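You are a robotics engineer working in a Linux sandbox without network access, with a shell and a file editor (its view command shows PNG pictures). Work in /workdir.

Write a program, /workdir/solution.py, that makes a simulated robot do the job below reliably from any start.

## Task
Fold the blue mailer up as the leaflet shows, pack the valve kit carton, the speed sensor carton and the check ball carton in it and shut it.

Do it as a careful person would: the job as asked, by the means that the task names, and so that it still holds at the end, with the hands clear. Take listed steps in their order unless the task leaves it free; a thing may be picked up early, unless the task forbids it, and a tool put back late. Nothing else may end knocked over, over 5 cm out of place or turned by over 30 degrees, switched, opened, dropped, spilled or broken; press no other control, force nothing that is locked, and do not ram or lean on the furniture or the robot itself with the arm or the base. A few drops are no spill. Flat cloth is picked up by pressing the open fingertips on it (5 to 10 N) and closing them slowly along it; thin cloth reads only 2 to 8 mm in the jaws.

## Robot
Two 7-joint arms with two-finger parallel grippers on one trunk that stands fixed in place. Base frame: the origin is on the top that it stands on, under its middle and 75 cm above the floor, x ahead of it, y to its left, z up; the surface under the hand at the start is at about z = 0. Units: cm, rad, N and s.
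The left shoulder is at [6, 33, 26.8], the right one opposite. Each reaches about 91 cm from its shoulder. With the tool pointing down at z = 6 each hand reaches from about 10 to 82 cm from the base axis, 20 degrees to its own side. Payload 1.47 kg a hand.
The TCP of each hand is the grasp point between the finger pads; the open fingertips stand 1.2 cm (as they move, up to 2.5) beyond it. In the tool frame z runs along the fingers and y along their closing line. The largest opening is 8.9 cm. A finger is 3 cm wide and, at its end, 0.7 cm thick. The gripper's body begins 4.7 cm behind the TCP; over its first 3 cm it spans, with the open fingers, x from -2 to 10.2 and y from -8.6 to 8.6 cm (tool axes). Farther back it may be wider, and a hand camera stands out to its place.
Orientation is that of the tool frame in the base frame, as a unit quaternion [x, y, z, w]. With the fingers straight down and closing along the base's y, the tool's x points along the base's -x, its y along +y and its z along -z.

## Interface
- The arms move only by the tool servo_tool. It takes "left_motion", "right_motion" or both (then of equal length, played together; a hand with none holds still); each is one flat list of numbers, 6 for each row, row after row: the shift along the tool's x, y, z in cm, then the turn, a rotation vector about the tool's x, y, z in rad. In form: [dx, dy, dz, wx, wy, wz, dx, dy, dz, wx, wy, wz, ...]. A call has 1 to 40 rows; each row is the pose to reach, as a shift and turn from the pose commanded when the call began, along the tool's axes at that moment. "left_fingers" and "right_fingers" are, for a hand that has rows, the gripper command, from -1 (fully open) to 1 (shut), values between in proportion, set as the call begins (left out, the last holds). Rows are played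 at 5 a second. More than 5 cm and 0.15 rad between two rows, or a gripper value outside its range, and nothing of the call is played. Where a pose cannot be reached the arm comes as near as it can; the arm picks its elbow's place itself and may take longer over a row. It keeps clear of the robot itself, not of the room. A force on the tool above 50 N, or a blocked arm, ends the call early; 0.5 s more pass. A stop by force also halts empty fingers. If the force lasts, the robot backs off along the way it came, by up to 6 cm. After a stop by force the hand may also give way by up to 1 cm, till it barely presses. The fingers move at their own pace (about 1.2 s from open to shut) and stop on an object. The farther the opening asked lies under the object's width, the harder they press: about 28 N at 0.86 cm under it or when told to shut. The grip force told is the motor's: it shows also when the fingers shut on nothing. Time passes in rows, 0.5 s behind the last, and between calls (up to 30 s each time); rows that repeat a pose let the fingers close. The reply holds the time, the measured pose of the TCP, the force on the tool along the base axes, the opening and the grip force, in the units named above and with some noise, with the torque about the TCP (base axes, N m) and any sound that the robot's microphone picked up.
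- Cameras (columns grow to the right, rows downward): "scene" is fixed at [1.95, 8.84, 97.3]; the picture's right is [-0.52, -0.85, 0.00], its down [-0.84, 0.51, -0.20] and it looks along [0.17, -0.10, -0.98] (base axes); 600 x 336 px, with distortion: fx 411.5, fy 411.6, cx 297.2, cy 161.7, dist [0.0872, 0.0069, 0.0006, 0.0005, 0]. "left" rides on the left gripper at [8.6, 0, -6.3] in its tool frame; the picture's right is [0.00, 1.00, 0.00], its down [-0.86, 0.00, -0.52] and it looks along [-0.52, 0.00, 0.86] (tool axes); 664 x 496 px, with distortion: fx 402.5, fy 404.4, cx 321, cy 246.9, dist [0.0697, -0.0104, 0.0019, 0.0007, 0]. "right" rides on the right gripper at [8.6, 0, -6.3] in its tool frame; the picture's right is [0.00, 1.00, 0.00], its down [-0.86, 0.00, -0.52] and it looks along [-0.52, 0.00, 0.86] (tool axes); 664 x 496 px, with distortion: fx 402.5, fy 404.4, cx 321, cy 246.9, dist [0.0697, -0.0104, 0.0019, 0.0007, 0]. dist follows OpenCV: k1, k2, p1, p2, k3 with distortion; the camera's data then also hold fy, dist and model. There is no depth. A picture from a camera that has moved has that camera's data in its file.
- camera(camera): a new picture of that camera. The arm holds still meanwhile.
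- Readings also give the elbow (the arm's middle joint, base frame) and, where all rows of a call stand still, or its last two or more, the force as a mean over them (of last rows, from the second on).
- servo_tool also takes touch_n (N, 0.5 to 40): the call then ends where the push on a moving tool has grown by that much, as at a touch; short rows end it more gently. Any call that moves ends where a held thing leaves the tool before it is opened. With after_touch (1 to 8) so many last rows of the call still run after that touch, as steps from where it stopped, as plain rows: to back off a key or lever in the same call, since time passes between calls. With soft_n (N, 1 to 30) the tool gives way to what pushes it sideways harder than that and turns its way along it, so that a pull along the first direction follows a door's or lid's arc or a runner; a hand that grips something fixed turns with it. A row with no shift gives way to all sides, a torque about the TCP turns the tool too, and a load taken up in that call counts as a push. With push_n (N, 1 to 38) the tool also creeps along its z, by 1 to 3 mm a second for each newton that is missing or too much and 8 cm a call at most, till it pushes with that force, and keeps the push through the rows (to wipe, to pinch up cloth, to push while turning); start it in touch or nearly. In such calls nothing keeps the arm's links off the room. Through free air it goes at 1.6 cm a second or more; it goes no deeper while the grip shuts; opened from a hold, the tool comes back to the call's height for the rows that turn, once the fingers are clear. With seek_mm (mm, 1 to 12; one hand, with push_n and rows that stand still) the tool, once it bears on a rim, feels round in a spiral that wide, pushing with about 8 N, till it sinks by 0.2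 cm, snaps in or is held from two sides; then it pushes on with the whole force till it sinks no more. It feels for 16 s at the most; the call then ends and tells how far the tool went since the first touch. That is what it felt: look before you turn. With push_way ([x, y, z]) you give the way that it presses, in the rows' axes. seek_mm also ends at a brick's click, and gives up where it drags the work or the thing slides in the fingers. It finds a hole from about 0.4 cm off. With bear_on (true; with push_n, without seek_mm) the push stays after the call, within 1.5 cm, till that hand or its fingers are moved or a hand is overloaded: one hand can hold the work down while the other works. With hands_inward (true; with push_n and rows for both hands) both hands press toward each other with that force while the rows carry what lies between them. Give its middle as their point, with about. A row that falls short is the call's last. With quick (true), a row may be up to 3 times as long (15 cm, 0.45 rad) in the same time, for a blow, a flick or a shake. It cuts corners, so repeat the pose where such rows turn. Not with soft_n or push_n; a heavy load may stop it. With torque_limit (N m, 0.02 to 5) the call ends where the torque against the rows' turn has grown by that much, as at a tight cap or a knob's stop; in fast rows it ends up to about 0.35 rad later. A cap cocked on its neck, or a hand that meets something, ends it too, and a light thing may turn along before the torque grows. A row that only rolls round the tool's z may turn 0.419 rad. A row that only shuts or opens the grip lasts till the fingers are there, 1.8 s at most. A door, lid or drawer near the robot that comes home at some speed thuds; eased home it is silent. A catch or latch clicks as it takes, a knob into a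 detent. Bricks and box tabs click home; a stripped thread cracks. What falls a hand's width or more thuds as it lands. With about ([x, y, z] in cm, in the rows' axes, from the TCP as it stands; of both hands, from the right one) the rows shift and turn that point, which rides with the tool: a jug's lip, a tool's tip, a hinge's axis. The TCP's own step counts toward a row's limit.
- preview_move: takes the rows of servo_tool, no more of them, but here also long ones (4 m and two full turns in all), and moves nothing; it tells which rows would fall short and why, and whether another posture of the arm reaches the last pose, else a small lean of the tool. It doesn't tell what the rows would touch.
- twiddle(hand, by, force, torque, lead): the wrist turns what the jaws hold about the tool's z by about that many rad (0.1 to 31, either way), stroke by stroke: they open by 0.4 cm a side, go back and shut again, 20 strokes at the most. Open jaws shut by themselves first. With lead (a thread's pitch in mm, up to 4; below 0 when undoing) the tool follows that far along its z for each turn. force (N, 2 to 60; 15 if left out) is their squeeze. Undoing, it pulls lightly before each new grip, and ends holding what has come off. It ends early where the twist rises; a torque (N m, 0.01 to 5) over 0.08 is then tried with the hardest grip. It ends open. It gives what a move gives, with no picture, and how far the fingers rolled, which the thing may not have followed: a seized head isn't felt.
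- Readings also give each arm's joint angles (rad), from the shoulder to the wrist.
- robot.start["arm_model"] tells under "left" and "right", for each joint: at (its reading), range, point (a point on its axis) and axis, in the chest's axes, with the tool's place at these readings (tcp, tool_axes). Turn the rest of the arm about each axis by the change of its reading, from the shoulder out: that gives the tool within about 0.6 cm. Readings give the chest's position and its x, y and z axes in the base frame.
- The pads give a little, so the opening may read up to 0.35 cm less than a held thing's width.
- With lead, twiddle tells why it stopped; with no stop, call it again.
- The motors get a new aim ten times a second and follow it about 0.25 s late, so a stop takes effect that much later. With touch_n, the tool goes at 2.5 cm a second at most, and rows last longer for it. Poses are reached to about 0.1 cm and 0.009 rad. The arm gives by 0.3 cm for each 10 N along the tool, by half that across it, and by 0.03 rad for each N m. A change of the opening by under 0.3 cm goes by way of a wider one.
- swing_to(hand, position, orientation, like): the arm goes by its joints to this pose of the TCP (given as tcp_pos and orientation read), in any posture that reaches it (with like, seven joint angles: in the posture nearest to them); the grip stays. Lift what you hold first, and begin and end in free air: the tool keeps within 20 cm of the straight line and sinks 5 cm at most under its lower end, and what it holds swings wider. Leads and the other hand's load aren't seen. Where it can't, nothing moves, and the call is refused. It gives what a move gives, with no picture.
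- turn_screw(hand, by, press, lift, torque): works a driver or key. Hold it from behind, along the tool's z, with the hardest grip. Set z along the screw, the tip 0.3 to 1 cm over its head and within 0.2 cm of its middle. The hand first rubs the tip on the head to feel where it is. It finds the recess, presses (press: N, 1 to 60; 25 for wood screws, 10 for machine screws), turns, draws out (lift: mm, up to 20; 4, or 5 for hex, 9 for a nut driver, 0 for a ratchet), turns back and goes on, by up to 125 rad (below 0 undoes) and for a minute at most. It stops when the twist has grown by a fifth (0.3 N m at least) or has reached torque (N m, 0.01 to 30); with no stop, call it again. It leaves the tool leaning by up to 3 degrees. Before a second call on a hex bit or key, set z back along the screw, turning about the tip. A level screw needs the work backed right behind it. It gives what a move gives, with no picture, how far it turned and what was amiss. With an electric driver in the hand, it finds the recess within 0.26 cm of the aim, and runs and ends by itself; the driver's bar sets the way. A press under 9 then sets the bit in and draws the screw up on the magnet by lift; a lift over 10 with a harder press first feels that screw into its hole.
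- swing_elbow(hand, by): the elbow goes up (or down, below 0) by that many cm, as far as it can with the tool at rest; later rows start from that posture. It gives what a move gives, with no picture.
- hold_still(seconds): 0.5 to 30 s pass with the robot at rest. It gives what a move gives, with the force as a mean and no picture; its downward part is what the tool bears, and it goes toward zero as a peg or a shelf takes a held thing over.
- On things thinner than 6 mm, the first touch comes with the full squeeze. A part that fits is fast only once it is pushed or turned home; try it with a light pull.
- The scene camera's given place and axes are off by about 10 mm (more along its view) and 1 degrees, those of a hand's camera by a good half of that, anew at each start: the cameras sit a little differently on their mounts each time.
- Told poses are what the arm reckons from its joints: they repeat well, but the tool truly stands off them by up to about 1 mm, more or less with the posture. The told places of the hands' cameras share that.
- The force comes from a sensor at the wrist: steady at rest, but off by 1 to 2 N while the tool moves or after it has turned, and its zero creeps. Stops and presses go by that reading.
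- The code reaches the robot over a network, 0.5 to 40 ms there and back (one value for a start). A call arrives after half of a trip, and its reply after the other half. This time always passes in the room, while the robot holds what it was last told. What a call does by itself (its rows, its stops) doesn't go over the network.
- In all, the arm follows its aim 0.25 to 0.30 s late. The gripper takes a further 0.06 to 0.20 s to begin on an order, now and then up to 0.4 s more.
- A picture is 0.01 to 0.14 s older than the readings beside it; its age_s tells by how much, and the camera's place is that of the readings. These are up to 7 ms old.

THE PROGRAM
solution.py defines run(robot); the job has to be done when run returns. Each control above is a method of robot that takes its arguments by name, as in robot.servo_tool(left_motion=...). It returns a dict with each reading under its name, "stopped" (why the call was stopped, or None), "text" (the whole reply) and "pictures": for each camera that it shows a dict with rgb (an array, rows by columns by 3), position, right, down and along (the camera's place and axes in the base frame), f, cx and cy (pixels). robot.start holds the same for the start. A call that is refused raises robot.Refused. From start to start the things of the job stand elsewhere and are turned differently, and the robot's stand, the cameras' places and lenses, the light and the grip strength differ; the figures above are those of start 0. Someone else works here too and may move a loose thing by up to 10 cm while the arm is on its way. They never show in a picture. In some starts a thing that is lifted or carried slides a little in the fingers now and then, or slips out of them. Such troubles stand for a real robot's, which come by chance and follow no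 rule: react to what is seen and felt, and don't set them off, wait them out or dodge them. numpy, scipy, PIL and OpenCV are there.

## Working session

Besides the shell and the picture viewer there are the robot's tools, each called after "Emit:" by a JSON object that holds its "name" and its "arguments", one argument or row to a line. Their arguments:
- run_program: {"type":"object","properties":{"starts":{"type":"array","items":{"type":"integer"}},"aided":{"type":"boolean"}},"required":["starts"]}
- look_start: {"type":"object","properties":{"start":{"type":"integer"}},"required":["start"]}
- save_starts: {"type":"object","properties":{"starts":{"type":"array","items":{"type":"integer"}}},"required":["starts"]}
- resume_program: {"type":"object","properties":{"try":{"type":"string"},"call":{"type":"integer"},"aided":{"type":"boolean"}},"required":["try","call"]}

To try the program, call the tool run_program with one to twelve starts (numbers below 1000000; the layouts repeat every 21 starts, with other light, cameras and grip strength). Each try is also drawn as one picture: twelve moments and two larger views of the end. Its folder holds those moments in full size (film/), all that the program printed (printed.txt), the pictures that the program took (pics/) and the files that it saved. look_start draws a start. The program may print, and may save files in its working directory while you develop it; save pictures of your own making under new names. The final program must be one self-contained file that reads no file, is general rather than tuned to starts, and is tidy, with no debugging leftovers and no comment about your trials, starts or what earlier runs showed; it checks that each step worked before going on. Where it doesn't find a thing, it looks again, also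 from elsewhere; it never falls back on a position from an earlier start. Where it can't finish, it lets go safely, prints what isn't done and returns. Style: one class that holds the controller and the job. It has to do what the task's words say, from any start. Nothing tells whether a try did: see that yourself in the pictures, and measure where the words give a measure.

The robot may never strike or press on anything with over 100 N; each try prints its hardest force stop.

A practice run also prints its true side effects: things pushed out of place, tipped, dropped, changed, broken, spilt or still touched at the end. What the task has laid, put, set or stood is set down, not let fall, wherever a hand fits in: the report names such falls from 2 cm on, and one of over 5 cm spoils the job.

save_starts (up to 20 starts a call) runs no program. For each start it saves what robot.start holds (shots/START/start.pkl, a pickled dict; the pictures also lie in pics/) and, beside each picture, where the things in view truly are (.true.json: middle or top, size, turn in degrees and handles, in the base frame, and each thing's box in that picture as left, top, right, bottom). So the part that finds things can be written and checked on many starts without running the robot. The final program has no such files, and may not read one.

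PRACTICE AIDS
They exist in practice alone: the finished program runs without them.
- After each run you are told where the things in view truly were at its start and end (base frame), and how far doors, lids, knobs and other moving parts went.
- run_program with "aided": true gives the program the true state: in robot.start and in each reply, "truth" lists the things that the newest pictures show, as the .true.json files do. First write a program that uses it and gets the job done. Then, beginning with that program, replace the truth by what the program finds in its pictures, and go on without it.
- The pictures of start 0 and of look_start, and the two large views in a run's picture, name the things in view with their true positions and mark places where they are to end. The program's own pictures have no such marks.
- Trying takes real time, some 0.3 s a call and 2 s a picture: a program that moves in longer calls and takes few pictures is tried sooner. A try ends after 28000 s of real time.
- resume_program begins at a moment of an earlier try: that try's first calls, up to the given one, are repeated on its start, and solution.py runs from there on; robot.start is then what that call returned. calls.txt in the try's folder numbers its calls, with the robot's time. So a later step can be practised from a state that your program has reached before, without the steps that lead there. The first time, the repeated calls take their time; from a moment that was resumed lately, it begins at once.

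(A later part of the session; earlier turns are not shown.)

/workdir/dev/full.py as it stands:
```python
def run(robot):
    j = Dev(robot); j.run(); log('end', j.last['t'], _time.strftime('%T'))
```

```bash
cd /workdir && ls runs/088_start103 runs/088_start103/pics runs/088_start104 runs/088_start104/pics; sed -n 100,135p runs/088_start103/calls.txt | cut -c1-200; cat runs/088_start103/printed.txt; cat runs/088_start104/printed.txt; sed -n 165,245p runs/088_start104/calls.txt | cut -c1-160
```

```text
runs/088_start103:
calls.txt
film
film.png
pics
printed.txt
solution.py

runs/088_start103/pics:
000_left.json
000_left.png
000_right.json
000_right.png
000_scene.json
000_scene.png
008_left.json
008_left.png
009_right.json
009_right.png
012_left.json
012_left.png
013_right.json
013_right.png
018_right.json
018_right.png
029_right.json
029_right.png
032_right.json
032_right.png
043_right.json
043_right.png
045_right.json
045_right.png
056_right.json
056_right.png
060_left.json
060_left.png
061_right.json
061_right.png
077_left.json
077_left.png
078_right.json
078_right.png
080_left.json
080_left.png
081_right.json
081_right.png
084_left.json
084_left.png
085_right.json
085_right.png
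088_left.json
088_left.png
109_right.json
109_right.png
119_right.json
119_right.png
129_right.json
129_right.png
131_right.json
131_right.png
140_left.json
140_left.png
150_left.json
150_left.png
153_left.json
153_left.png

runs/088_start104:
calls.txt
film
film.png
pics
printed.txt
solution.py

runs/088_start104/pics:
000_left.json
000_left.png
000_right.json
000_right.png
000_scene.json
000_scene.png
007_left.json
007_left.png
008_right.json
008_right.png
011_left.json
011_left.png
012_right.json
012_right.png
018_right.json
018_right.png
029_right.json
029_right.png
032_right.json
032_right.png
044_right.json
044_right.png
047_left.json
047_left.png
048_right.json
048_right.png
064_left.json
064_left.png
065_right.json
065_right.png
068_left.json
068_left.png
069_right.json
069_right.png
071_left.json
071_left.png
072_right.json
072_right.png
076_left.json
076_left.png
098_right.json
098_right.png
107_right.json
107_right.png
117_right.json
117_right.png
119_right.json
119_right.png
128_left.json
128_left.png
141_left.json
141_left.png
150_left.json
150_left.png
155_right.json
155_right.png
162_left.json
162_left.png
168_left.json
168_left.png
173_left.json
173_left.png
179_left.json
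179_left.png
185_right.json
185_right.png
191_right.json
191_right.png
196_right.json
196_right.png
208_right.json
208_right.png
216_left.json
216_left.png
220_right.json
220_right.png
100 192.9 s servo_tool
101 194.7 s servo_tool
102 196.2 s servo_tool
103 196.2 s camera
104 197.3 s servo_tool
105 197.3 s camera
106 199.8 s servo_tool
107 202.4 s servo_tool
108 204.5 s servo_tool
109 210.7 s servo_tool
110 212.4 s servo_tool
111 213.8 s servo_tool
112 215.9 s servo_tool
113 215.9 s camera
114 219.6 s servo_tool
115 221.4 s servo_tool
116 225.9 s servo_tool
117 230.5 s servo_tool
118 231.2 s servo_tool
119 233.8 s servo_tool
120 235.7 s servo_tool
121 237.7 s servo_tool
122 237.7 s camera
123 241.1 s servo_tool
124 241.1 s camera
125 245.9 s servo_tool
126 246.5 s servo_tool
127 247.3 s servo_tool
128 249.3 s servo_tool
129 250.8 s servo_tool
130 253.2 s servo_tool
131 256.6 s servo_tool
Stopped: stopped in row 2 (right hand): the arm was blocked (arm near the robot's body); the commanded pose is now the measured one. Not done: fold the back wall, fold the left ears, fold the right ears, fold the right side wall, fold the left side wall, pack the valve kit carton, pack the speed sensor carton, pack the check ball carton, fold the wings and the flap, shut the lid.
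Stopped: the tabs of the right side wall did not click home. Not done: fold the right side wall, fold the left side wall, pack the valve kit carton, pack the speed sensor carton, pack the check ball carton, fold the wings and the flap, shut the lid.
165 341.3 s servo_tool
166 348.2 s servo_tool
167 349.7 s servo_tool
168 350.4 s servo_tool
169 352.8 s servo_tool
170 361.3 s servo_tool
171 362.2 s servo_tool
172 362.2 s camera
173 364.9 s servo_tool
174 366.4 s servo_tool
175 367.9 s servo_tool
176 369.6 s servo_tool
177 378.1 s servo_tool
178 379.1 s servo_tool
179 380.2 s servo_tool
180 380.2 s camera
181 382.3 s servo_tool
182 385.1 s servo_tool
183 385.1 s camera
184 387.9 s servo_tool
185 394.4 s servo_tool
186 396.3 s servo_tool
187 397.2 s servo_tool
188 399.6 s servo_tool
189 401.5 s servo_tool
190 402.7 s servo_tool
191 403.7 s servo_tool
192 404.8 s servo_tool
193 406.5 s servo_tool
194 407.8 s servo_tool
195 409.5 s servo_tool
196 411.2 s servo_tool
197 412.6 s servo_tool
198 414.3 s servo_tool
199 415.0 s servo_tool
200 416.7 s servo_tool
201 417.4 s servo_tool
202 418.2 s servo_tool
203 420.5 s servo_tool
204 421.2 s servo_tool
205 422.4 s servo_tool
206 423.4 s servo_tool
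207 425.3 s servo_tool
208 426.2 s servo_tool
209 429.5 s servo_tool
210 430.8 s servo_tool
211 432.5 s servo_tool
212 439.5 s servo_tool
213 440.8 s servo_tool
214 446.7 s servo_tool
215 447.6 s servo_tool
216 450.2 s servo_tool
217 450.9 s servo_tool
218 452.5 s servo_tool
219 455.1 s servo_tool
220 455.8 s servo_tool
221 456.7 s servo_tool
222 457.6 s servo_tool
223 459.6 s servo_tool
224 460.5 s servo_tool
225 463.0 s servo_tool
226 464.2 s servo_tool
227 466.0 s servo_tool
228 468.3 s servo_tool
229 469.6 s servo_tool
230 471.4 s servo_tool
231 472.1 s servo_tool
232 474.6 s servo_tool
233 475.3 s servo_tool
234 476.6 s servo_tool
235 477.5 s servo_tool
236 479.4 s servo_tool
237 481.2 s servo_tool
238 484.3 s servo_tool
239 486.2 s servo_tool
240 488.9 s servo_tool
```

```bash
cd /workdir && dev/b dev dev/full.py && python3 - <<'E'
from PIL import Image
a=[Image.open(f'runs/088_start103/pics/{n}.png') for n in ('140_left','150_left','153_left')]
b=[Image.open(f'runs/088_start104/pics/{n}.png') for n in ('208_right','216_left','220_right')]
W=Image.new('RGB',(664*3,496*2))
for i,x in enumerate(a): W.paste(x,(664*i,0))
for i,x in enumerate(b): W.paste(x,(664*i,496))
W.resize((1660,826)).save('tmp/m1.png')
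E
```

```text
(no output)
```

View /workdir/tmp/m1.png

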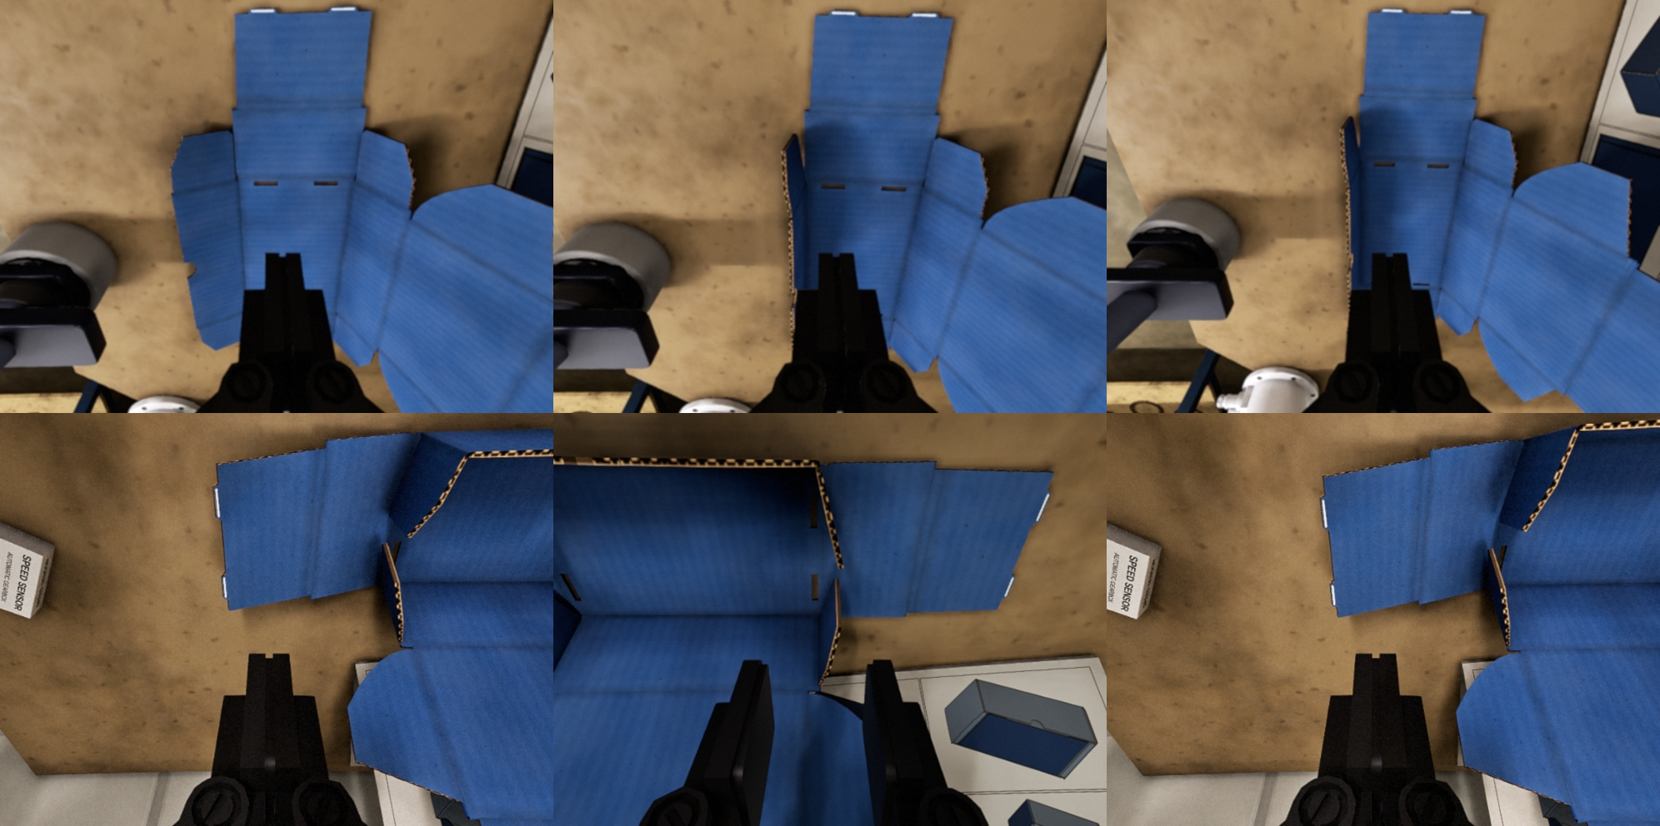

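Emit:
{"name": "run_program", "arguments": {
  "starts": [103,104,109],
  "aided": true
}}

```text
start 103: the program ran to its end; ended at 767 s after 385 calls; force stops 0; side effects: none; picture: runs/089_start103/film.png
truly, at the start (base frame, cm): blue mailer middle [6.1, 17.2, 0.2], turned -89.0 degrees; valve kit carton middle [27.5, 46.5, 0.9], turned -143.0 degrees; blue mailer inside top [6.5, 17.2, 0.3], turned -89.0 degrees; speed sensor carton middle [34.2, -10.1, 0.9], turned -81.0 degrees; check ball carton middle [16.0, -4.0, 0.8], turned 106.0 degrees; leaflet middle [51.0, 22.2, 13.3], turned -85.0 degrees; blue mailer tuck flap middle [31.0, 17.8, 0.2], turned to 0.0 degrees (shut 90.0, open 0.0); blue mailer left lid wing middle [22.8, 28.1, 0.2], turned to 0.0 degrees (shut 90.0, open 0.0); blue mailer right lid wing middle [23.3, 7.1, 0.2], turned to 0.0 degrees (shut 90.0, open 0.0); blue mailer lid middle [23.0, 17.6, 0.2], turned to 0.0 degrees (shut 90.0, open 0.0); blue mailer left back ear middle [14.2, 28.8, 0.2], turned to -0.0 degrees (shut 90.0, open 0.0); blue mailer right back ear middle [14.7, 6.0, 0.2], turned to -0.0 degrees (shut 90.0, open 0.0)
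truly, at the end (base frame, cm): blue mailer middle [25.6, -0.3, 0.2], turned -91.0 degrees; blue mailer left wall top middle [25.8, 8.7, 6.5], turned to 80.9 degrees (shut 90.0, open 0.0); blue mailer left lid wing middle [25.9, 7.7, 3.9], turned to 94.1 degrees (shut 90.0, open 0.0); blue mailer lid middle [25.6, -0.3, 6.2], turned to 91.3 degrees (shut 90.0, open 0.0); blue mailer left inner wall middle [25.8, 8.3, 3.5], turned to 98.4 degrees (shut 90.0, open 0.0); blue mailer left outer wall middle [25.8, 9.0, 3.3], turned to 89.6 degrees (shut 90.0, open 0.0); blue mailer right wall top middle [25.4, -9.3, 6.5], turned to 81.2 degrees (shut 90.0, open 0.0); blue mailer front wall middle [20.2, -0.2, 3.3], turned to 89.1 degrees (shut 90.0, open 0.0); blue mailer tuck flap middle [20.5, -0.2, 3.2], turned to 88.3 degrees (shut 90.0, open 0.0); blue mailer right outer wall middle [25.4, -9.7, 3.3], turned to 89.6 degrees (shut 90.0, open 0.0); blue mailer right lid wing middle [25.5, -8.3, 3.9], turned to 96.2 degrees (shut 90.0, open 0.0); blue mailer right inner wall middle [25.4, -9.0, 3.5], turned to 98.1 degrees (shut 90.0, open 0.0); blue mailer right front ear middle [22.3, -9.3, 3.2], turned to 89.5 degrees (shut 90.0, open 0.0); blue mailer back wall middle [30.9, -0.4, 3.3], turned to 91.2 degrees (shut 90.0, open 0.0); leaflet middle [51.0, 22.2, 13.3], turned -85.0 degrees
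truly, parts that move: blue mailer tuck flap turns from 90 (shut) to 0 (open) degrees: 0 at the start, 0 to 113.3 on the way, 88.3 at the end; blue mailer left lid wing turns from 90 (shut) to 0 (open) degrees: 0 at the start, 0 to 172 on the way, 94.1 at the end; blue mailer right lid wing turns from 90 (shut) to 0 (open) degrees: 0 at the start, 0 to 172 on the way, 96.2 at the end; blue mailer lid turns from 90 (shut) to 0 (open) degrees: 0 at the start, -0.8 to 91.3 on the way, 91.3 at the end; blue mailer left back ear turns from 90 (shut) to 0 (open) degrees: -0 at the start, -29.5 to 145.5 on the way, 89.5 at the end; blue mailer right back ear turns from 90 (shut) to 0 (open) degrees: -0 at the start, -29.5 to 147.8 on the way, 89.5 at the end; blue mailer left outer wall turns from 90 (shut) to 0 (open) degrees: 0 at the start, 0 to 90.4 on the way, 89.6 at the end; blue mailer back wall turns from 90 (shut) to 0 (open) degrees: -0 at the start, -0 to 148.3 on the way, 91.2 at the end

start 104: the program ran to its end; ended at 747 s after 371 calls; force stops 0; side effects: none; picture: runs/089_start104/film.png
truly, at the start (base frame, cm): blue mailer middle [8.0, 16.7, 0.2], turned -98.0 degrees; valve kit carton middle [24.2, 47.5, 0.9], turned -54.0 degrees; blue mailer inside top [8.4, 16.7, 0.3], turned -98.0 degrees; speed sensor carton middle [34.9, -1.3, 0.9], turned 91.0 degrees; check ball carton middle [31.2, -11.4, 0.8], turned 122.0 degrees; leaflet middle [50.6, 16.9, 13.3], turned -83.0 degrees; blue mailer tuck flap middle [32.7, 13.4, 0.2], turned to 0.0 degrees (shut 90.0, open 0.0); blue mailer right lid wing middle [23.4, 4.0, 0.2], turned to 0.0 degrees (shut 90.0, open 0.0); blue mailer lid middle [24.8, 14.4, 0.2],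 turned to 0.0 degrees (shut 90.0, open 0.0); blue mailer left lid wing middle [26.2, 24.9, 0.2], turned to 0.0 degrees (shut 90.0, open 0.0); blue mailer left back ear middle [17.9, 26.9, 0.2], turned to -0.0 degrees (shut 90.0, open 0.0); blue mailer back wall middle [16.5, 15.6, 0.2], turned to -0.0 degrees (shut 90.0, open 0.0); blue mailer right back ear middle [14.8, 4.3, 0.2], turned to -0.0 degrees (shut 90.0, open 0.0); blue mailer left inner wall middle [10.6, 36.0, 0.2], turned to -0.0 degrees (shut 90.0, open 0.0); blue mailer left wall top middle [10.1, 32.6, 0.2], turned to -0.0 degrees (shut 90.0, open 0.0); blue mailer left outer wall middle [9.7, 29.1, 0.2], turned to 0.0 degrees (shut 90.0, open 0.0)
truly, at the end (base frame, cm): blue mailer middle [25.2, -0.6, 0.2], turned -93.0 degrees; blue mailer left wall top middle [25.6, 8.4, 6.5], turned to 80.9 degrees (shut 90.0, open 0.0); blue mailer left lid wing middle [25.7, 7.4, 3.9], turned to 94.0 degrees (shut 90.0, open 0.0); blue mailer lid middle [25.2, -0.6, 6.2], turned to 91.5 degrees (shut 90.0, open 0.0); blue mailer left inner wall middle [25.6, 8.0, 3.5], turned to 98.4 degrees (shut 90.0, open 0.0); blue mailer left outer wall middle [25.6, 8.7, 3.3], turned to 89.6 degrees (shut 90.0, open 0.0); blue mailer right wall top middle [24.8, -9.6, 6.5], turned to 80.8 degrees (shut 90.0, open 0.0); blue mailer front wall middle [19.8, -0.4, 3.3], turned to 89.4 degrees (shut 90.0, open 0.0); blue mailer tuck flap middle [20.1, -0.4, 3.2], turned to 88.1 degrees (shut 90.0, open 0.0); blue mailer right outer wall middle [24.7, -10.0, 3.3], turned to 89.6 degrees (shut 90.0, open 0.0); blue mailer right lid wing middle [24.9, -8.5, 3.9], turned to 97.0 degrees (shut 90.0, open 0.0); blue mailer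 right inner wall middle [24.8, -9.3, 3.5], turned to 98.4 degrees (shut 90.0, open 0.0); blue mailer right front ear middle [21.7, -9.5, 3.2], turned to 89.5 degrees (shut 90.0, open 0.0); blue mailer back wall middle [30.5, -0.9, 3.3], turned to 91.0 degrees (shut 90.0, open 0.0); leaflet middle [50.6, 16.9, 13.3], turned -83.0 degrees
truly, parts that move: blue mailer tuck flap turns from 90 (shut) to 0 (open) degrees: 0 at the start, 0 to 114.3 on the way, 88.1 at the end; blue mailer right lid wing turns from 90 (shut) to 0 (open) degrees: 0 at the start, 0 to 172 on the way, 97 at the end; blue mailer lid turns from 90 (shut) to 0 (open) degrees: 0 at the start, -0.6 to 91.5 on the way, 91.5 at the end; blue mailer left lid wing turns from 90 (shut) to 0 (open) degrees: 0 at the start, 0 to 172 on the way, 94 at the end; blue mailer left back ear turns from 90 (shut) to 0 (open) degrees: -0 at the start, -28 to 145.2 on the way, 89.5 at the end; blue mailer back wall turns from 90 (shut) to 0 (open) degrees: -0 at the start, -0 to 147.9 on the way, 91 at the end; blue mailer right back ear turns from 90 (shut) to 0 (open) degrees: -0 at the start, -28 to 148.4 on the way, 89.5 at the end; blue mailer left inner wall turns from 90 (shut) to 0 (open) degrees: -0 at the start, -0 to 110.3 on the way, 98.4 at the end

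start 109: the program ran to its end; ended at 925 s after 452 calls; force stops 1, the hardest at 50 N; side effects: none; picture: runs/089_start109/film.png
truly, at the start (base frame, cm): blue mailer middle [11.3, 15.6, 0.2], turned -97.0 degrees; valve kit carton middle [24.6, 45.2, 0.9], turned 72.0 degrees; blue mailer inside top [11.7, 15.5, 0.3], turned -97.0 degrees; speed sensor carton middle [13.0, -15.2, 0.9], turned -73.0 degrees; leaflet middle [51.6, 21.7, 13.3], turned -91.0 degrees; blue mailer tuck flap middle [36.1, 12.6, 0.2], turned to 0.0 degrees (shut 90.0, open 0.0); blue mailer right lid wing middle [26.9, 3.1, 0.2], turned to 0.0 degrees (shut 90.0, open 0.0); blue mailer lid middle [28.1, 13.5, 0.2], turned to 0.0 degrees (shut 90.0, open 0.0); blue mailer left lid wing middle [29.4, 24.0, 0.2], turned to 0.0 degrees (shut 90.0, open 0.0); blue mailer right back ear middle [18.3, 3.3, 0.2], turned to -0.0 degrees (shut 90.0, open 0.0); blue mailer back wall middle [19.8, 14.5, 0.2], turned to -0.0 degrees (shut 90.0, open 0.0); blue mailer left inner wall middle [13.6, 34.8, 0.2], turned to -0.0 degrees (shut 90.0, open 0.0); blue mailer left back ear middle [21.0, 25.9, 0.2], turned to -0.0 degrees (shut 90.0, open 0.0)
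truly, at the end (base frame, cm): blue mailer middle [25.3, -0.2, 0.2], turned -94.0 degrees; valve kit carton middle [25.9, 3.8, 1.2], turned 177.0 degrees; blue mailer inside top [25.7, -0.3, 0.3], turned -94.0 degrees; speed sensor carton middle [25.9, -3.2, 1.2], turned -4.0 degrees; check ball carton middle [26.0, 0.1, 2.0], turned -4.0 degrees; blue mailer tuck flap middle [28.2, -0.4, 18.4], turned to 57.9 degrees (shut 90.0, open 0.0); blue mailer lid middle [30.7, -0.6, 11.7], turned to 1.4 degrees (shut 90.0, open 0.0); blue mailer right lid wing middle [27.9, -8.4, 11.7], turned to 96.4 degrees (shut 90.0, open 0.0); blue mailer left lid wing middle [28.9, 7.6, 11.7], turned to 94.7 degrees (shut 90.0, open 0.0); blue mailer right wall top middle [24.7, -9.2, 6.5], turned to 89.4 degrees (shut 90.0, open 0.0); blue mailer left wall top middle [25.9, 8.8, 6.5], turned to 83.1 degrees (shut 90.0, open 0.0); blue mailer back wall middle [30.7, -0.6, 3.3], turned to 89.3 degrees (shut 90.0, open 0.0); blue mailer right outer wall middle [24.7, -9.6, 3.3], turned to 89.6 degrees (shut 90.0, open 0.0); blue mailer right inner wall middle [24.7, -8.8, 3.4], turned to 89.9 degrees (shut 90.0, open 0.0); blue mailer right front ear middle [21.7, -9.0, 3.2], turned to 89.5 degrees (shut 90.0, open 0.0); blue mailer right back ear middle [27.7, -9.4, 3.2], turned to 89.5 degrees (shut 90.0, open 0.0)
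truly, parts that move: blue mailer tuck flap turns from 90 (shut) to 0 (open) degrees: 0 at the start, -0.2 to 98.4 on the way, 57.9 at the end; blue mailer right lid wing turns from 90 (shut) to 0 (open) degrees: 0 at the start, -0.6 to 172 on the way, 96.4 at the end; blue mailer lid turns from 90 (shut) to 0 (open) degrees: 0 at the start, -1.3 to 10.2 on the way, 1.4 at the end; blue mailer left lid wing turns from 90 (shut) to 0 (open) degrees: 0 at the start, 0 to 172 on the way, 94.7 at the end; blue mailer right back ear turns from 90 (shut) to 0 (open) degrees: -0 at the start, -28.5 to 148.1 on the way, 89.5 at the end; blue mailer back wall turns from 90 (shut) to 0 (open) degrees: -0 at the start, -0 to 148 on the way, 89.3 at the end; blue mailer left inner wall turns from 90 (shut) to 0 (open) degrees: -0 at the start, -0 to 109.4 on the way, 96.2 at the end; blue mailer left back ear turns from 90 (shut) to 0 (open) degrees: -0 at the start, -28.5 to 148.1 on the way, 89.5 at the end
Stopped: there is nothing to hold down. Not done: shut the lid.
```

```bash
cd /workdir && dev/c 089 109 8 150
```

```text
===== 8 fold the right side wall call 161 t 340.1 19:42:08
 162 trace r [0.07 -18.95 18.04] F [0 0 0] g 0.0 
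 163 travel r [0.83 -52.19 31.63] F [0 0 0] g 0.0 
 164 slide l [-1.38 5.72 2.57] F [-1 0 3] g 0.29 
 165 pivot l [-5.42 5.94 2.55] F [0 0 1] g 0.29 
 166 grip l [-5.49 5.97 2.45] F [0 0 0] g 2.5 
 ~ ([29.0, 5.0, 0.2], -90.0) front 83, back 74, Lwing 0, lid 0
 168 lift l [-5.48 5.96 2.55] F [0 0 0] g 2.5 
 ~ ([29.0, 5.0, 0.2], -90.0) front 83, back 74, Lwing 0, lid 0
 170 grip l [-5.46 5.95 2.62] F [0 0 1] g 0.29 
 ~ ([29.0, 5.0, 0.2], -90.0) front 90, back 74, Lwing 0, lid 0
 172 travel r [0.07 -20.45 17.62] F [0 0 0] g 0.0 
 173 travel r [-0.98 -18.94 16.96] F [0 1 0] g 0.0 
* 174 locate OK [97 3] [28.87 4.98 0.1] err [-0.07 -0.02] front 90/90, back 74/74?, lid -1?, flap 5?, Lfe 80/79?, Lbe 76/76?, Rfe 80/80, Rbe 74, Route
 175 pivot l [-5.96 6.02 2.53] F [0 0 0] g 0.29 
 176 grip l [-5.96 6.02 2.51] F [0 0 0] g 3.01 
 177 let_go l [-7.43 6.07 11.54] F [0 0 -1] g 3.01 
 178 trace l [-0.95 16.22 16.77] F [0 0 0] g 3.01 
 ~ ([28.9, 5.0, 0.2], -90.0) Lwing 0, Rwing 0
 180 travel l [-0.06 15.95 17] F [-1 -1 1] g 3.01 
 181 travel l [-0.02 15.94 17.02] F [-1 -1 2] g 3.01 
 182 look l [-2.07 8.93 14.07] F [-1 0 2] g 3.01 
* 183 locate OK [70 0] [28.91 5.05 0.08] err [0.01 -0.01] front 76/76?, back 75/73?, lid -1/0?, flap 5/4?, Lfe 80/79?, Lbe 77/76, Rfe 80?, Rbe 74?, Ro
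 184 trace l [0.36 8.89 2.2] F [-1 -1 2] g 4.99 
 ~ ([28.9, 5.0, 0.2], -90.0) back 73, Lwing 0, front 76, lid 0, Rwing 0
 186 grip l [0.37 8.88 2] F [-1 -1 2] g 0.32 
 ~ ([29.4, 4.7, 0.2], -87.0) Lwing 0, back 73, front 76, lid 0, Rwing 0
* 188 locate OK [86 0] [29.44 4.62 2.81] err [0.05 -0.05] front 76/76?, back 74/73?, lid -2/0?, flap 5?, Lfe 80/86?, Lbe 77/87?, Rfe 80, Rbe 74?, Rout
 189 plough_side r [0.05 -26.65 3.16] F [0 1 0] g 5.76 
 190 plough_side r [0.04 -12.99 11.76] F [0 0 0] g 5.76 
 191 lift l [0.28 9.15 1.44] F [-5 2 17] g 0.32 ERR 0.6/1 
 ~ ([29.0, 4.9, 0.2], -90.0) Rwing 0, back 79, front 82, Lwing 0
 193 lift l [0.3 9.2 0.79] F [-3 1 12] g 0.32 ERR 0.5/1 
 ~ ([29.0, 4.9, 0.2], -90.0) Rwing 0, Lwing 0, back 86, front 89
 195 tuck_side r [0.11 -7.77 7.14] F [0 1 1] g 5.79 
 196 tuck_side r [0.05 -7.1 4.58] F [0 1 2] g 5.79 
 197 tuck_side r [0.07 -7.09 4.57] F [0 3 2] g 4.35 
 198 grip r [0.06 -7.11 4.54] F [0 3 1] g 4.35 
 199 tuck_side r [0.03 -8.73 1.31] F [0 5 2] g 4.35 
 200 tuck_side r [0.18 -9.1 1.31] F [2 2 5] g 0.96 heard: click, click
 201 grip r [0.18 -9.1 1.3] F [1 2 7] g 0.96 
 202 grip r [0.19 -9.12 1.31] F [0 1 0] g 3.04 
 203 tuck_side r [0.04 -9.22 7.83] F [0 1 0] g 3.04 
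 204 grip r [0.04 -9.21 7.87] F [0 1 0] g 0.0 
 205 trace r [0 -8.86 7.42] F [0 1 0] g 0.0 
 206 lift r [0.01 -8.8 6.86] F [-1 0 1] g 0.0 STOP7 TOUCH
 207 lift r [-0.01 -8.93 8.29] F [0 0 -1] g 0.0 
```

```bash
cd /workdir && dev/c 089 104 8 150
```

```text
===== 8 fold the right side wall call 160 t 328.9 19:41:54
 161 trace r [0.03 -19 18.01] F [0 0 0] g 0.0 
 162 travel r [1.13 -52.16 31.62] F [0 0 0] g 0.0 
 163 slide l [-1.24 5.66 2.61] F [-1 0 4] g 0.3 
 164 pivot l [-5.35 5.85 2.65] F [-1 -1 5] g 0.3 
 165 grip l [-5.35 5.88 2.6] F [0 0 0] g 2.48 
 ~ ([29.1, 4.8, 0.2], -90.0) front 83, back 74, Lwing 0, lid 0
 167 lift l [-5.47 5.88 2.49] F [0 0 0] g 2.48 
 ~ ([29.1, 4.8, 0.2], -90.0) front 83, back 74, Lwing 0, lid 0
 169 grip l [-5.4 5.86 2.6] F [0 0 1] g 0.3 
 ~ ([29.0, 4.9, 0.2], -90.0) front 90, back 74, Lwing 0, lid 0
 171 travel r [0.03 -20.55 17.67] F [-3 3 2] g 0.0 
 172 travel r [-0.94 -19.05 16.95] F [-3 3 2] g 0.0 
* 173 locate OK [90 5] [29.09 4.89 0.09] err [0.12 -0.01] front 91/90, back 74/74?, lid -2/0?, flap 5?, Lfe 76/77?, Lbe 73/73?, Rfe 80/79, Rbe 75, Rou
 174 pivot l [-6.08 6.07 2.47] F [1 0 0] g 0.3 
 175 grip l [-6.1 5.98 2.43] F [1 0 0] g 3.0 
 176 let_go l [-7.51 6.02 11.47] F [0 0 0] g 3.0 
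 177 trace l [-0.83 16.19 16.75] F [0 0 0] g 3.0 ERR 0.4/1 
 ~ ([28.9, 4.9, 0.2], -90.0) Lwing 0, Rwing 0
 179 travel l [-0.07 15.9 16.99] F [0 -1 0] g 3.0 
 180 travel l [-0.03 15.92 17.02] F [0 -1 0] g 3.0 
 181 look l [-2.07 8.89 14.07] F [-1 -1 0] g 3.0 
* 182 locate OK [69 0] [28.94 5.06 0.28] err [0.02 0.09] front 76/76?, back 75/74?, lid -2/0?, flap 5/4?, Lfe 76/77?, Lbe 74/73, Rfe 80?, Rbe 75?, Rou
 183 trace l [0.18 8.73 2.17] F [0 -1 0] g 5.0 
 ~ ([28.9, 4.9, 0.2], -90.0) front 76, back 74, Lwing 0, lid 0, Rwing 0
 185 grip l [0.24 8.68 2.06] F [0 -2 3] g 0.37 
 ~ ([29.2, 4.4, 0.2], -88.0) Lwing 0, front 75, back 72, lid 0, Rwing 0
* 187 locate OK [81 2] [29.39 4.39 2.02] err [0.18 -0.02] front 76/75?, back 74/72?, lid -3/0?, flap 5?, Lfe 76/85?, Lbe 74/86?, Rfe 80, Rbe 74, Route
 188 plough_side r [0.01 -26.7 3.06] F [-3 4 2] g 5.77 
 189 plough_side r [0.13 -13.05 11.8] F [-3 3 3] g 5.77 
 190 lift l [0.06 9.33 1.25] F [-2 2 10] g 0.33 
 ~ ([29.0, 4.9, 0.2], -89.0) Rwing 0, front 84, back 81, Lwing 0
 192 lift l [0.06 9.35 1.09] F [-2 2 10] g 0.33 
 ~ ([29.0, 4.9, 0.2], -89.0) Rwing 0, front 86, back 83, Lwing 0
 194 tuck_side r [0.11 -7.85 7.21] F [-3 4 4] g 5.81 
 195 tuck_side r [0.11 -7.22 4.58] F [-2 3 5] g 5.81 
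 196 tuck_side r [0.13 -7.14 4.49] F [-3 6 4] g 4.33 
 197 grip r [0.13 -7.17 4.49] F [-3 5 4] g 4.33 
 198 tuck_side r [0.09 -8.84 1.3] F [-3 7 4] g 4.37 
 199 tuck_side r [0.17 -8.95 1.33] F [-2 5 5] g 0.96 
 200 grip r [0.18 -8.95 1.33] F [-3 5 6] g 0.96 
 201 grip r [0.17 -8.94 1.35] F [-3 4 2] g 3.03 
 202 tuck_side r [0.1 -8.99 7.97] F [-3 4 2] g 3.03 
 203 grip r [0.11 -8.97 8.03] F [-3 4 2] g 0.0 
 204 trace r [0.13 -8.95 7.38] F [-2 4 3] g 0.0 
 205 lift r [0.09 -8.78 6.84] F [-1 0 2] g 0.0 STOP7 TOUCH heard: click, click
 206 lift r [0.14 -8.9 8.29] F [0 0 -1] g 0.0 
```

View /workdir/runs/089_start109/film.png

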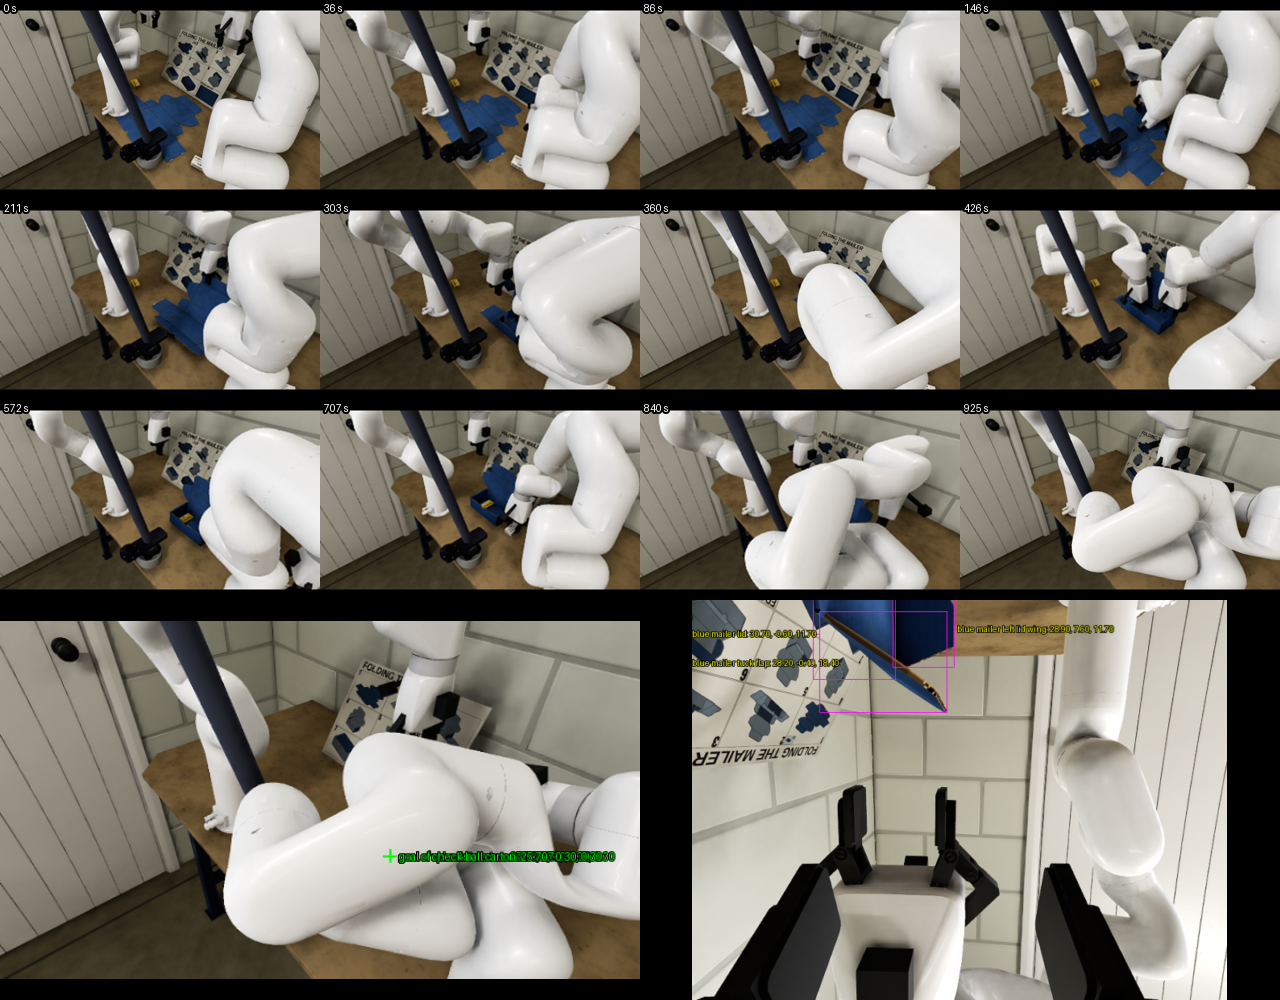

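```bash
cd /workdir && grep -n "=====" runs/089_start109/log.txt; grep -E " r .*J\[" runs/089_start109/log.txt | sed -E 's/<[^ ]*//; s/ F \[[^]]*\]//; s/ +/ /g' | cut -c1-130 | awk 'NR%2==0' | head -70
```

```text
1:===== 0 find the things call 0 t 0.0 19:33:30
12:===== 1 lay the blank out call 10 t 18.7 19:33:53
66:===== 2 lift the flap call 57 t 123.3 19:35:39
84:===== 3 break the creases call 74 t 158.3 19:36:25
112:===== 4 fold the front wall call 101 t 214.7 19:38:15
124:===== 5 fold the back wall call 112 t 238.9 19:39:02
134:===== 6 fold the left ears call 121 t 265.4 19:39:53
154:===== 7 fold the right ears call 140 t 300.9 19:40:58
176:===== 8 fold the right side wall call 161 t 340.1 19:42:08
223:===== 9 fold the left side wall call 207 t 424.5 19:44:43
260:===== 10 pack the valve kit carton call 243 t 504.1 19:46:40
283:===== 11 pack the speed sensor carton call 265 t 558.0 19:47:26
405:===== 12 pack the check ball carton call 386 t 789.7 19:51:04
421:===== 13 fold the wings and the flap call 401 t 831.2 19:51:46
468:===== 14 shut the lid call 445 t 912.9 19:53:46
 4 settle_posture:287 r [ 32.02 -23.99 29.57] g 0.0 J[ 0.3 -0.7 0. 2.4 0. 1.5 0.3] 
 8 travel_both:279 r [ 25.97 -17.03 25.57] g 0.0 J[ 0. -0.9 0.5 2.5 0.3 1.5 1.9] 
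 23 travel:275 r [ 5.12 -30.06 11.78] g 6.4 J[ 0.4 -1.1 0.9 2.9 0.6 1.4 2. ] 
 36 travel_both:279 r [ 20.14 -13.33 16.91] g 0.0 J[ 0.3 -0.2 0.6 2.3 0.1 1. 2.5] 
 52 travel_both:279 r [ 20.04 -12.82 17.57] g 0.0 J[ 0.5 -0.5 0.4 2.5 0.2 1.1 0.7] 
 58 travel:275 r [15.47 -8.88 13.97] g 0.0 J[ 0.2 -0.5 0.8 2.6 0.4 1. 2.3] 
 82 lift:253 r [ 3.03 -20.34 5.93] g 0.0 ERR 0.4/1 J[ 0.21 -0.64 0.64 2.94 0.6 1. 1.9 ] 
 90 lift:253 r [-8.4 -5.97 7.92] g 0.0 ERR 0.4/0 J[ 0.29 -0.67 0.98 2.79 0.72 0.91 2.24] 
 123 look:586 r [ -2.96 -12.94 15.91] g 7.97 J[ 0.2 -0.9 0.6 2.8 0.5 1.2 2.1] 
 155 look:586 r [ -0.91 -14.98 13.99] g 0.0 J[ 0.1 -0.7 0.8 2.7 0.5 1.1 2. ] 
 163 travel:275 r [ 0.83 -52.19 31.63] g 0.0 J[-0.4 -0.8 -0.2 2.4 -0.1 1.6 1.1] 
 173 travel:275 r [ -0.98 -18.94 16.96] g 0.0 J[ 1.2 -0.7 -0.4 2.7 -0.4 1.1 -2. ] 
 244 travel:275 r [ 4.86 -29.55 23.25] g 3.04 J[-0.1 -0.9 0.2 2.6 0.1 1.4 1.3] 
 268 travel:275 r [ 1.74 -38.27 11.88] g 6.43 J[-0.2 -0.8 -0.2 2.9 -0. 1.1 0.7] 
 285 travel:275 r [ 3.61 -31.88 12.12] g 8.9 J[-0.1 -0.7 0. 2.9 0.1 1. 0.8] 
 302 transport:819 r [ 0.69 -1.89 6.13] g 3.84 ERR 1.7/2 J[ 1.04 -0.13 -0.01 2.69 -0.21 0.49 -1.93] 
 312 look:586 r [-1.97 -8.98 13.94] g 0.0 J[ 1.1 -0.2 0.1 2.5 -0.1 0.8 -1.9] 
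 325 pick:805 r [ -0.79 -14.91 4.31] g 6.37 ERR 0.7/2 J[ 0.31 -0.04 0.76 2.63 0.02 0.52 0.99] 
 328 lift:253 r [ -1.06 -15. 14.2 ] g 6.37 ERR 0.6/2 J[ 0.4 -0.36 0.66 2.54 0.26 0.87 0.81] 
 331 pick:805 r [ -0.85 -14.87 3.73] g 6.37 ERR 0.3/2 J[ 0.83 -0.01 0.24 2.64 -0.03 0.48 -2.11] 
 334 lift:253 r [ -1.19 -15.14 11.1 ] g 6.37 ERR 0.4/2 J[ 0.83 -0.23 0.24 2.59 0.05 0.74 -2.17] 
 337 pick:805 r [ -1.09 -14.94 4.08] g 6.37 ERR 0.2/2 J[-0.06 -0.19 1.24 2.73 -0.1 0.35 1.21] 
 340 lift:253 r [ -1.26 -15.12 11.28] g 6.37 ERR 0.3/2 J[ 0.35 -0.43 0.85 2.69 0.19 0.63 0.96] 
 343 pick:805 r [ -0.67 -14.94 4.13] g 6.37 ERR 0.3/2 J[ 0.78 0.05 0.2 2.51 0.22 0.69 -2.4 ] 
 345 grip:245 r [ -1.03 -15.01 0.56] g 3.81 ERR 0.1/2 J[ 0.78 0.14 0.21 2.53 0.22 0.57 -2.41] 
 348 grip:245 r [ 1.62 -51.98 0.72] g 4.45 ERR 0.1/2 J[-0.03 -0.34 -0.41 3.03 0.04 0.57 -2.52] 
 350 lift:253 r [ 1.24 -52.1 12.18] g 4.45 ERR 0.4/2 J[-0.12 -0.78 -0.3 2.89 -0.05 1.14 -2.39] 
 354 look:586 r [-1.5 -8.88 14.41] g 4.45 ERR 0.5/2 J[ 0.49 -0.18 0.69 2.4 -0.01 0.81 -1.94] J[ 0.5 -0.2 0.7 2.4 -0. 0.8 -1.9] 
 357 take_side_wall:1307 r [ 0.36 -8.85 4.35] g 4.03 ERR 0.3/2 J[ 0.47 0.15 0.66 2.44 -0.41 0.55 -1.66] 
 359 slide:337 r [ 0.05 -23.05 4.33] g 0.96 ERR 0.3/2 J[ 0.52 -0.3 0.49 2.89 0.1 0.42 -2.22] 
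 361 let_go:1164 r [-0.09 -8.99 13.04] g 2.94 ERR 0.5/2 J[ 0.61 -0.6 0.38 2.8 0.15 0.82 -2.29] 
 363 travel:275 r [ 1.83 -37.72 11.83] g 6.37 ERR 0.1/2 J[-0.93 -0.91 0.58 2.91 0.58 1.24 0.26] J[-0.9 -0.9 0.6 2.9 0.6 1.2 0.3] 
 366 pick:806 r [ 1.81 -37.62 0.8 ] g 6.37 ERR 0.2/2 J[-0.86 -0.41 0.71 3.04 0.73 0.62 0.23] 
 368 transport:819 r [ 1.43 -19.55 3.2 ] g 3.84 ERR 0.4/2 J[ 0.37 -0.51 0.34 3.09 0.28 0.48 -2.7 ] 
 371 grip:245 r [ 0.84 -2.49 0.97] g 4.45 ERR 0.1/2 J[ 0.08 0.07 0.91 2.7 -0.57 0.35 -1.61] 
 374 trace:305 r [-1.93 -0.01 12.91] g 0.0 ERR 0.1/2 J[ 0.39 -0.4 0.78 2.59 0.19 0.76 -2.12] 
 379 trace:305 r [-2.08 0.12 12.95] g 0.0 ERR 0.2/2 J[ 0.32 -0.41 0.85 2.58 0.23 0.77 -2.13] 
 383 nudge:880 r [0.87 1.47 9.31] g 0.0 ERR 0.4/2 J[ 0.04 -0.14 1.09 2.48 -0.07 0.7 -1.94] 
 386 pack:924 r [ 1.07 -22.19 16.59] g 0.0 ERR 0.7/2 J[ 0.32 -0.95 0.17 2.87 0.16 1.18 -2.75] 
 388 travel:275 r [ 8.61 -33.41 11.79] g 6.02 ERR 0.1/2 J[-1.01 -1.19 0.94 2.89 1.05 1.29 1.86] J[-1. -1.2 0.9 2.9 1.1 1.3 1.9] 
 391 pick:806 r [ 8.79 -33.49 0.81] g 6.02 ERR 0.2/2 J[-0.58 -0.27 0.77 3. 0.98 0.28 1.96] 
 393 transport:819 r [ 4.12 -24.44 2.97] g 3.39 ERR 0.1/2 J[ 0.32 -0.48 0.07 3.09 0.13 0.46 -1.28] 
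 396 grip:245 r [0.96 0.3 2.61] g 4.0 ERR 0.0/2 J[ 0.77 0.06 0.29 2.61 -0.41 0.41 -1.68] 
 398 lift:253 r [ 0.68 0.15 11.02] g 4.0 ERR 0.3/2 J[ 0.81 -0.2 0.3 2.57 -0.14 0.68 -1.9 ] 
 401 pack:924 r [ 1.16 -22.12 16.65] g 0.0 ERR 0.6/2 J[ 0.72 -0.95 -0.18 2.87 -0.16 1.18 -2.45] 
 403 travel_both:279 r [ 0.05 -19.89 17.98] g 0.0 ERR 0.1/2 J[-0.4 -1.32 0.75 2.76 0.74 1.58 1.46] J[-0.4 -1.3 0.7 2.8 0.7 1.6 1.5
 406 trace:305 r [-5.12 -5.99 7.61] g 3.49 ERR 0.6/2 J[-0.24 -1.39 1.3 2.68 1.25 1.49 1.8 ] 
 408 grip:245 r [-5.22 -6.14 2.49] g 0.29 ERR 0.2/2 J[-0.23 -1.39 1.48 2.72 1.43 1.41 1.78] 
 419 trace:305 r [ -3.3 -17.08 13.81] g 4.61 ERR 0.4/2 J[-0.23 -1.42 0.88 2.86 0.89 1.57 1.59] 
 429 look:586 r [ -1.89 -12.82 20.06] g 0.0 ERR 0.1/2 J[-0.33 -1.33 0.81 2.63 0.8 1.66 1.66] J[-0.3 -1.3 0.8 2.6 0.8 1.7 1.7] 
 432 fold_wing:1353 r [ 11.37 -12. 11.48] g 6.02 ERR 0.6/2 J[-0.57 -0.17 0.58 2.79 1.44 1.17 0.52] 
 434 fold_wing:1356 r [ 5.3 -5.65 11.04] g 6.05 ERR 0.1/2 J[-0.38 -0.38 0.74 2.95 1.78 1.16 0.56] 
 439 fold_wing:1360 r [ 5.01 -5.47 10.97] g 0.77 ERR 0.1/2 J[-0.27 -0.37 0.63 2.96 1.76 1.12 0.56] 
 443 leave_wing:1372 r [ 2.96 -17.16 11.45] g 5.95 ERR 7.7/54 J[-0.48 -0.65 0.33 3.08 1.21 1.3 0.65] right hand out of reach, appr
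 446 shut_lid:1437 r [ -0.12 -18.83 25.96] g 5.95 ERR 12.4/54 J[-0.51 -0.99 -0.17 3.01 0.89 1.78 0.96] 
 448 lift:253 r [ -0.03 -12.96 25.21] g 5.95 ERR 1.6/54 J[-0.66 -1.19 0.26 3.1 1.27 1.94 1. ] 
```

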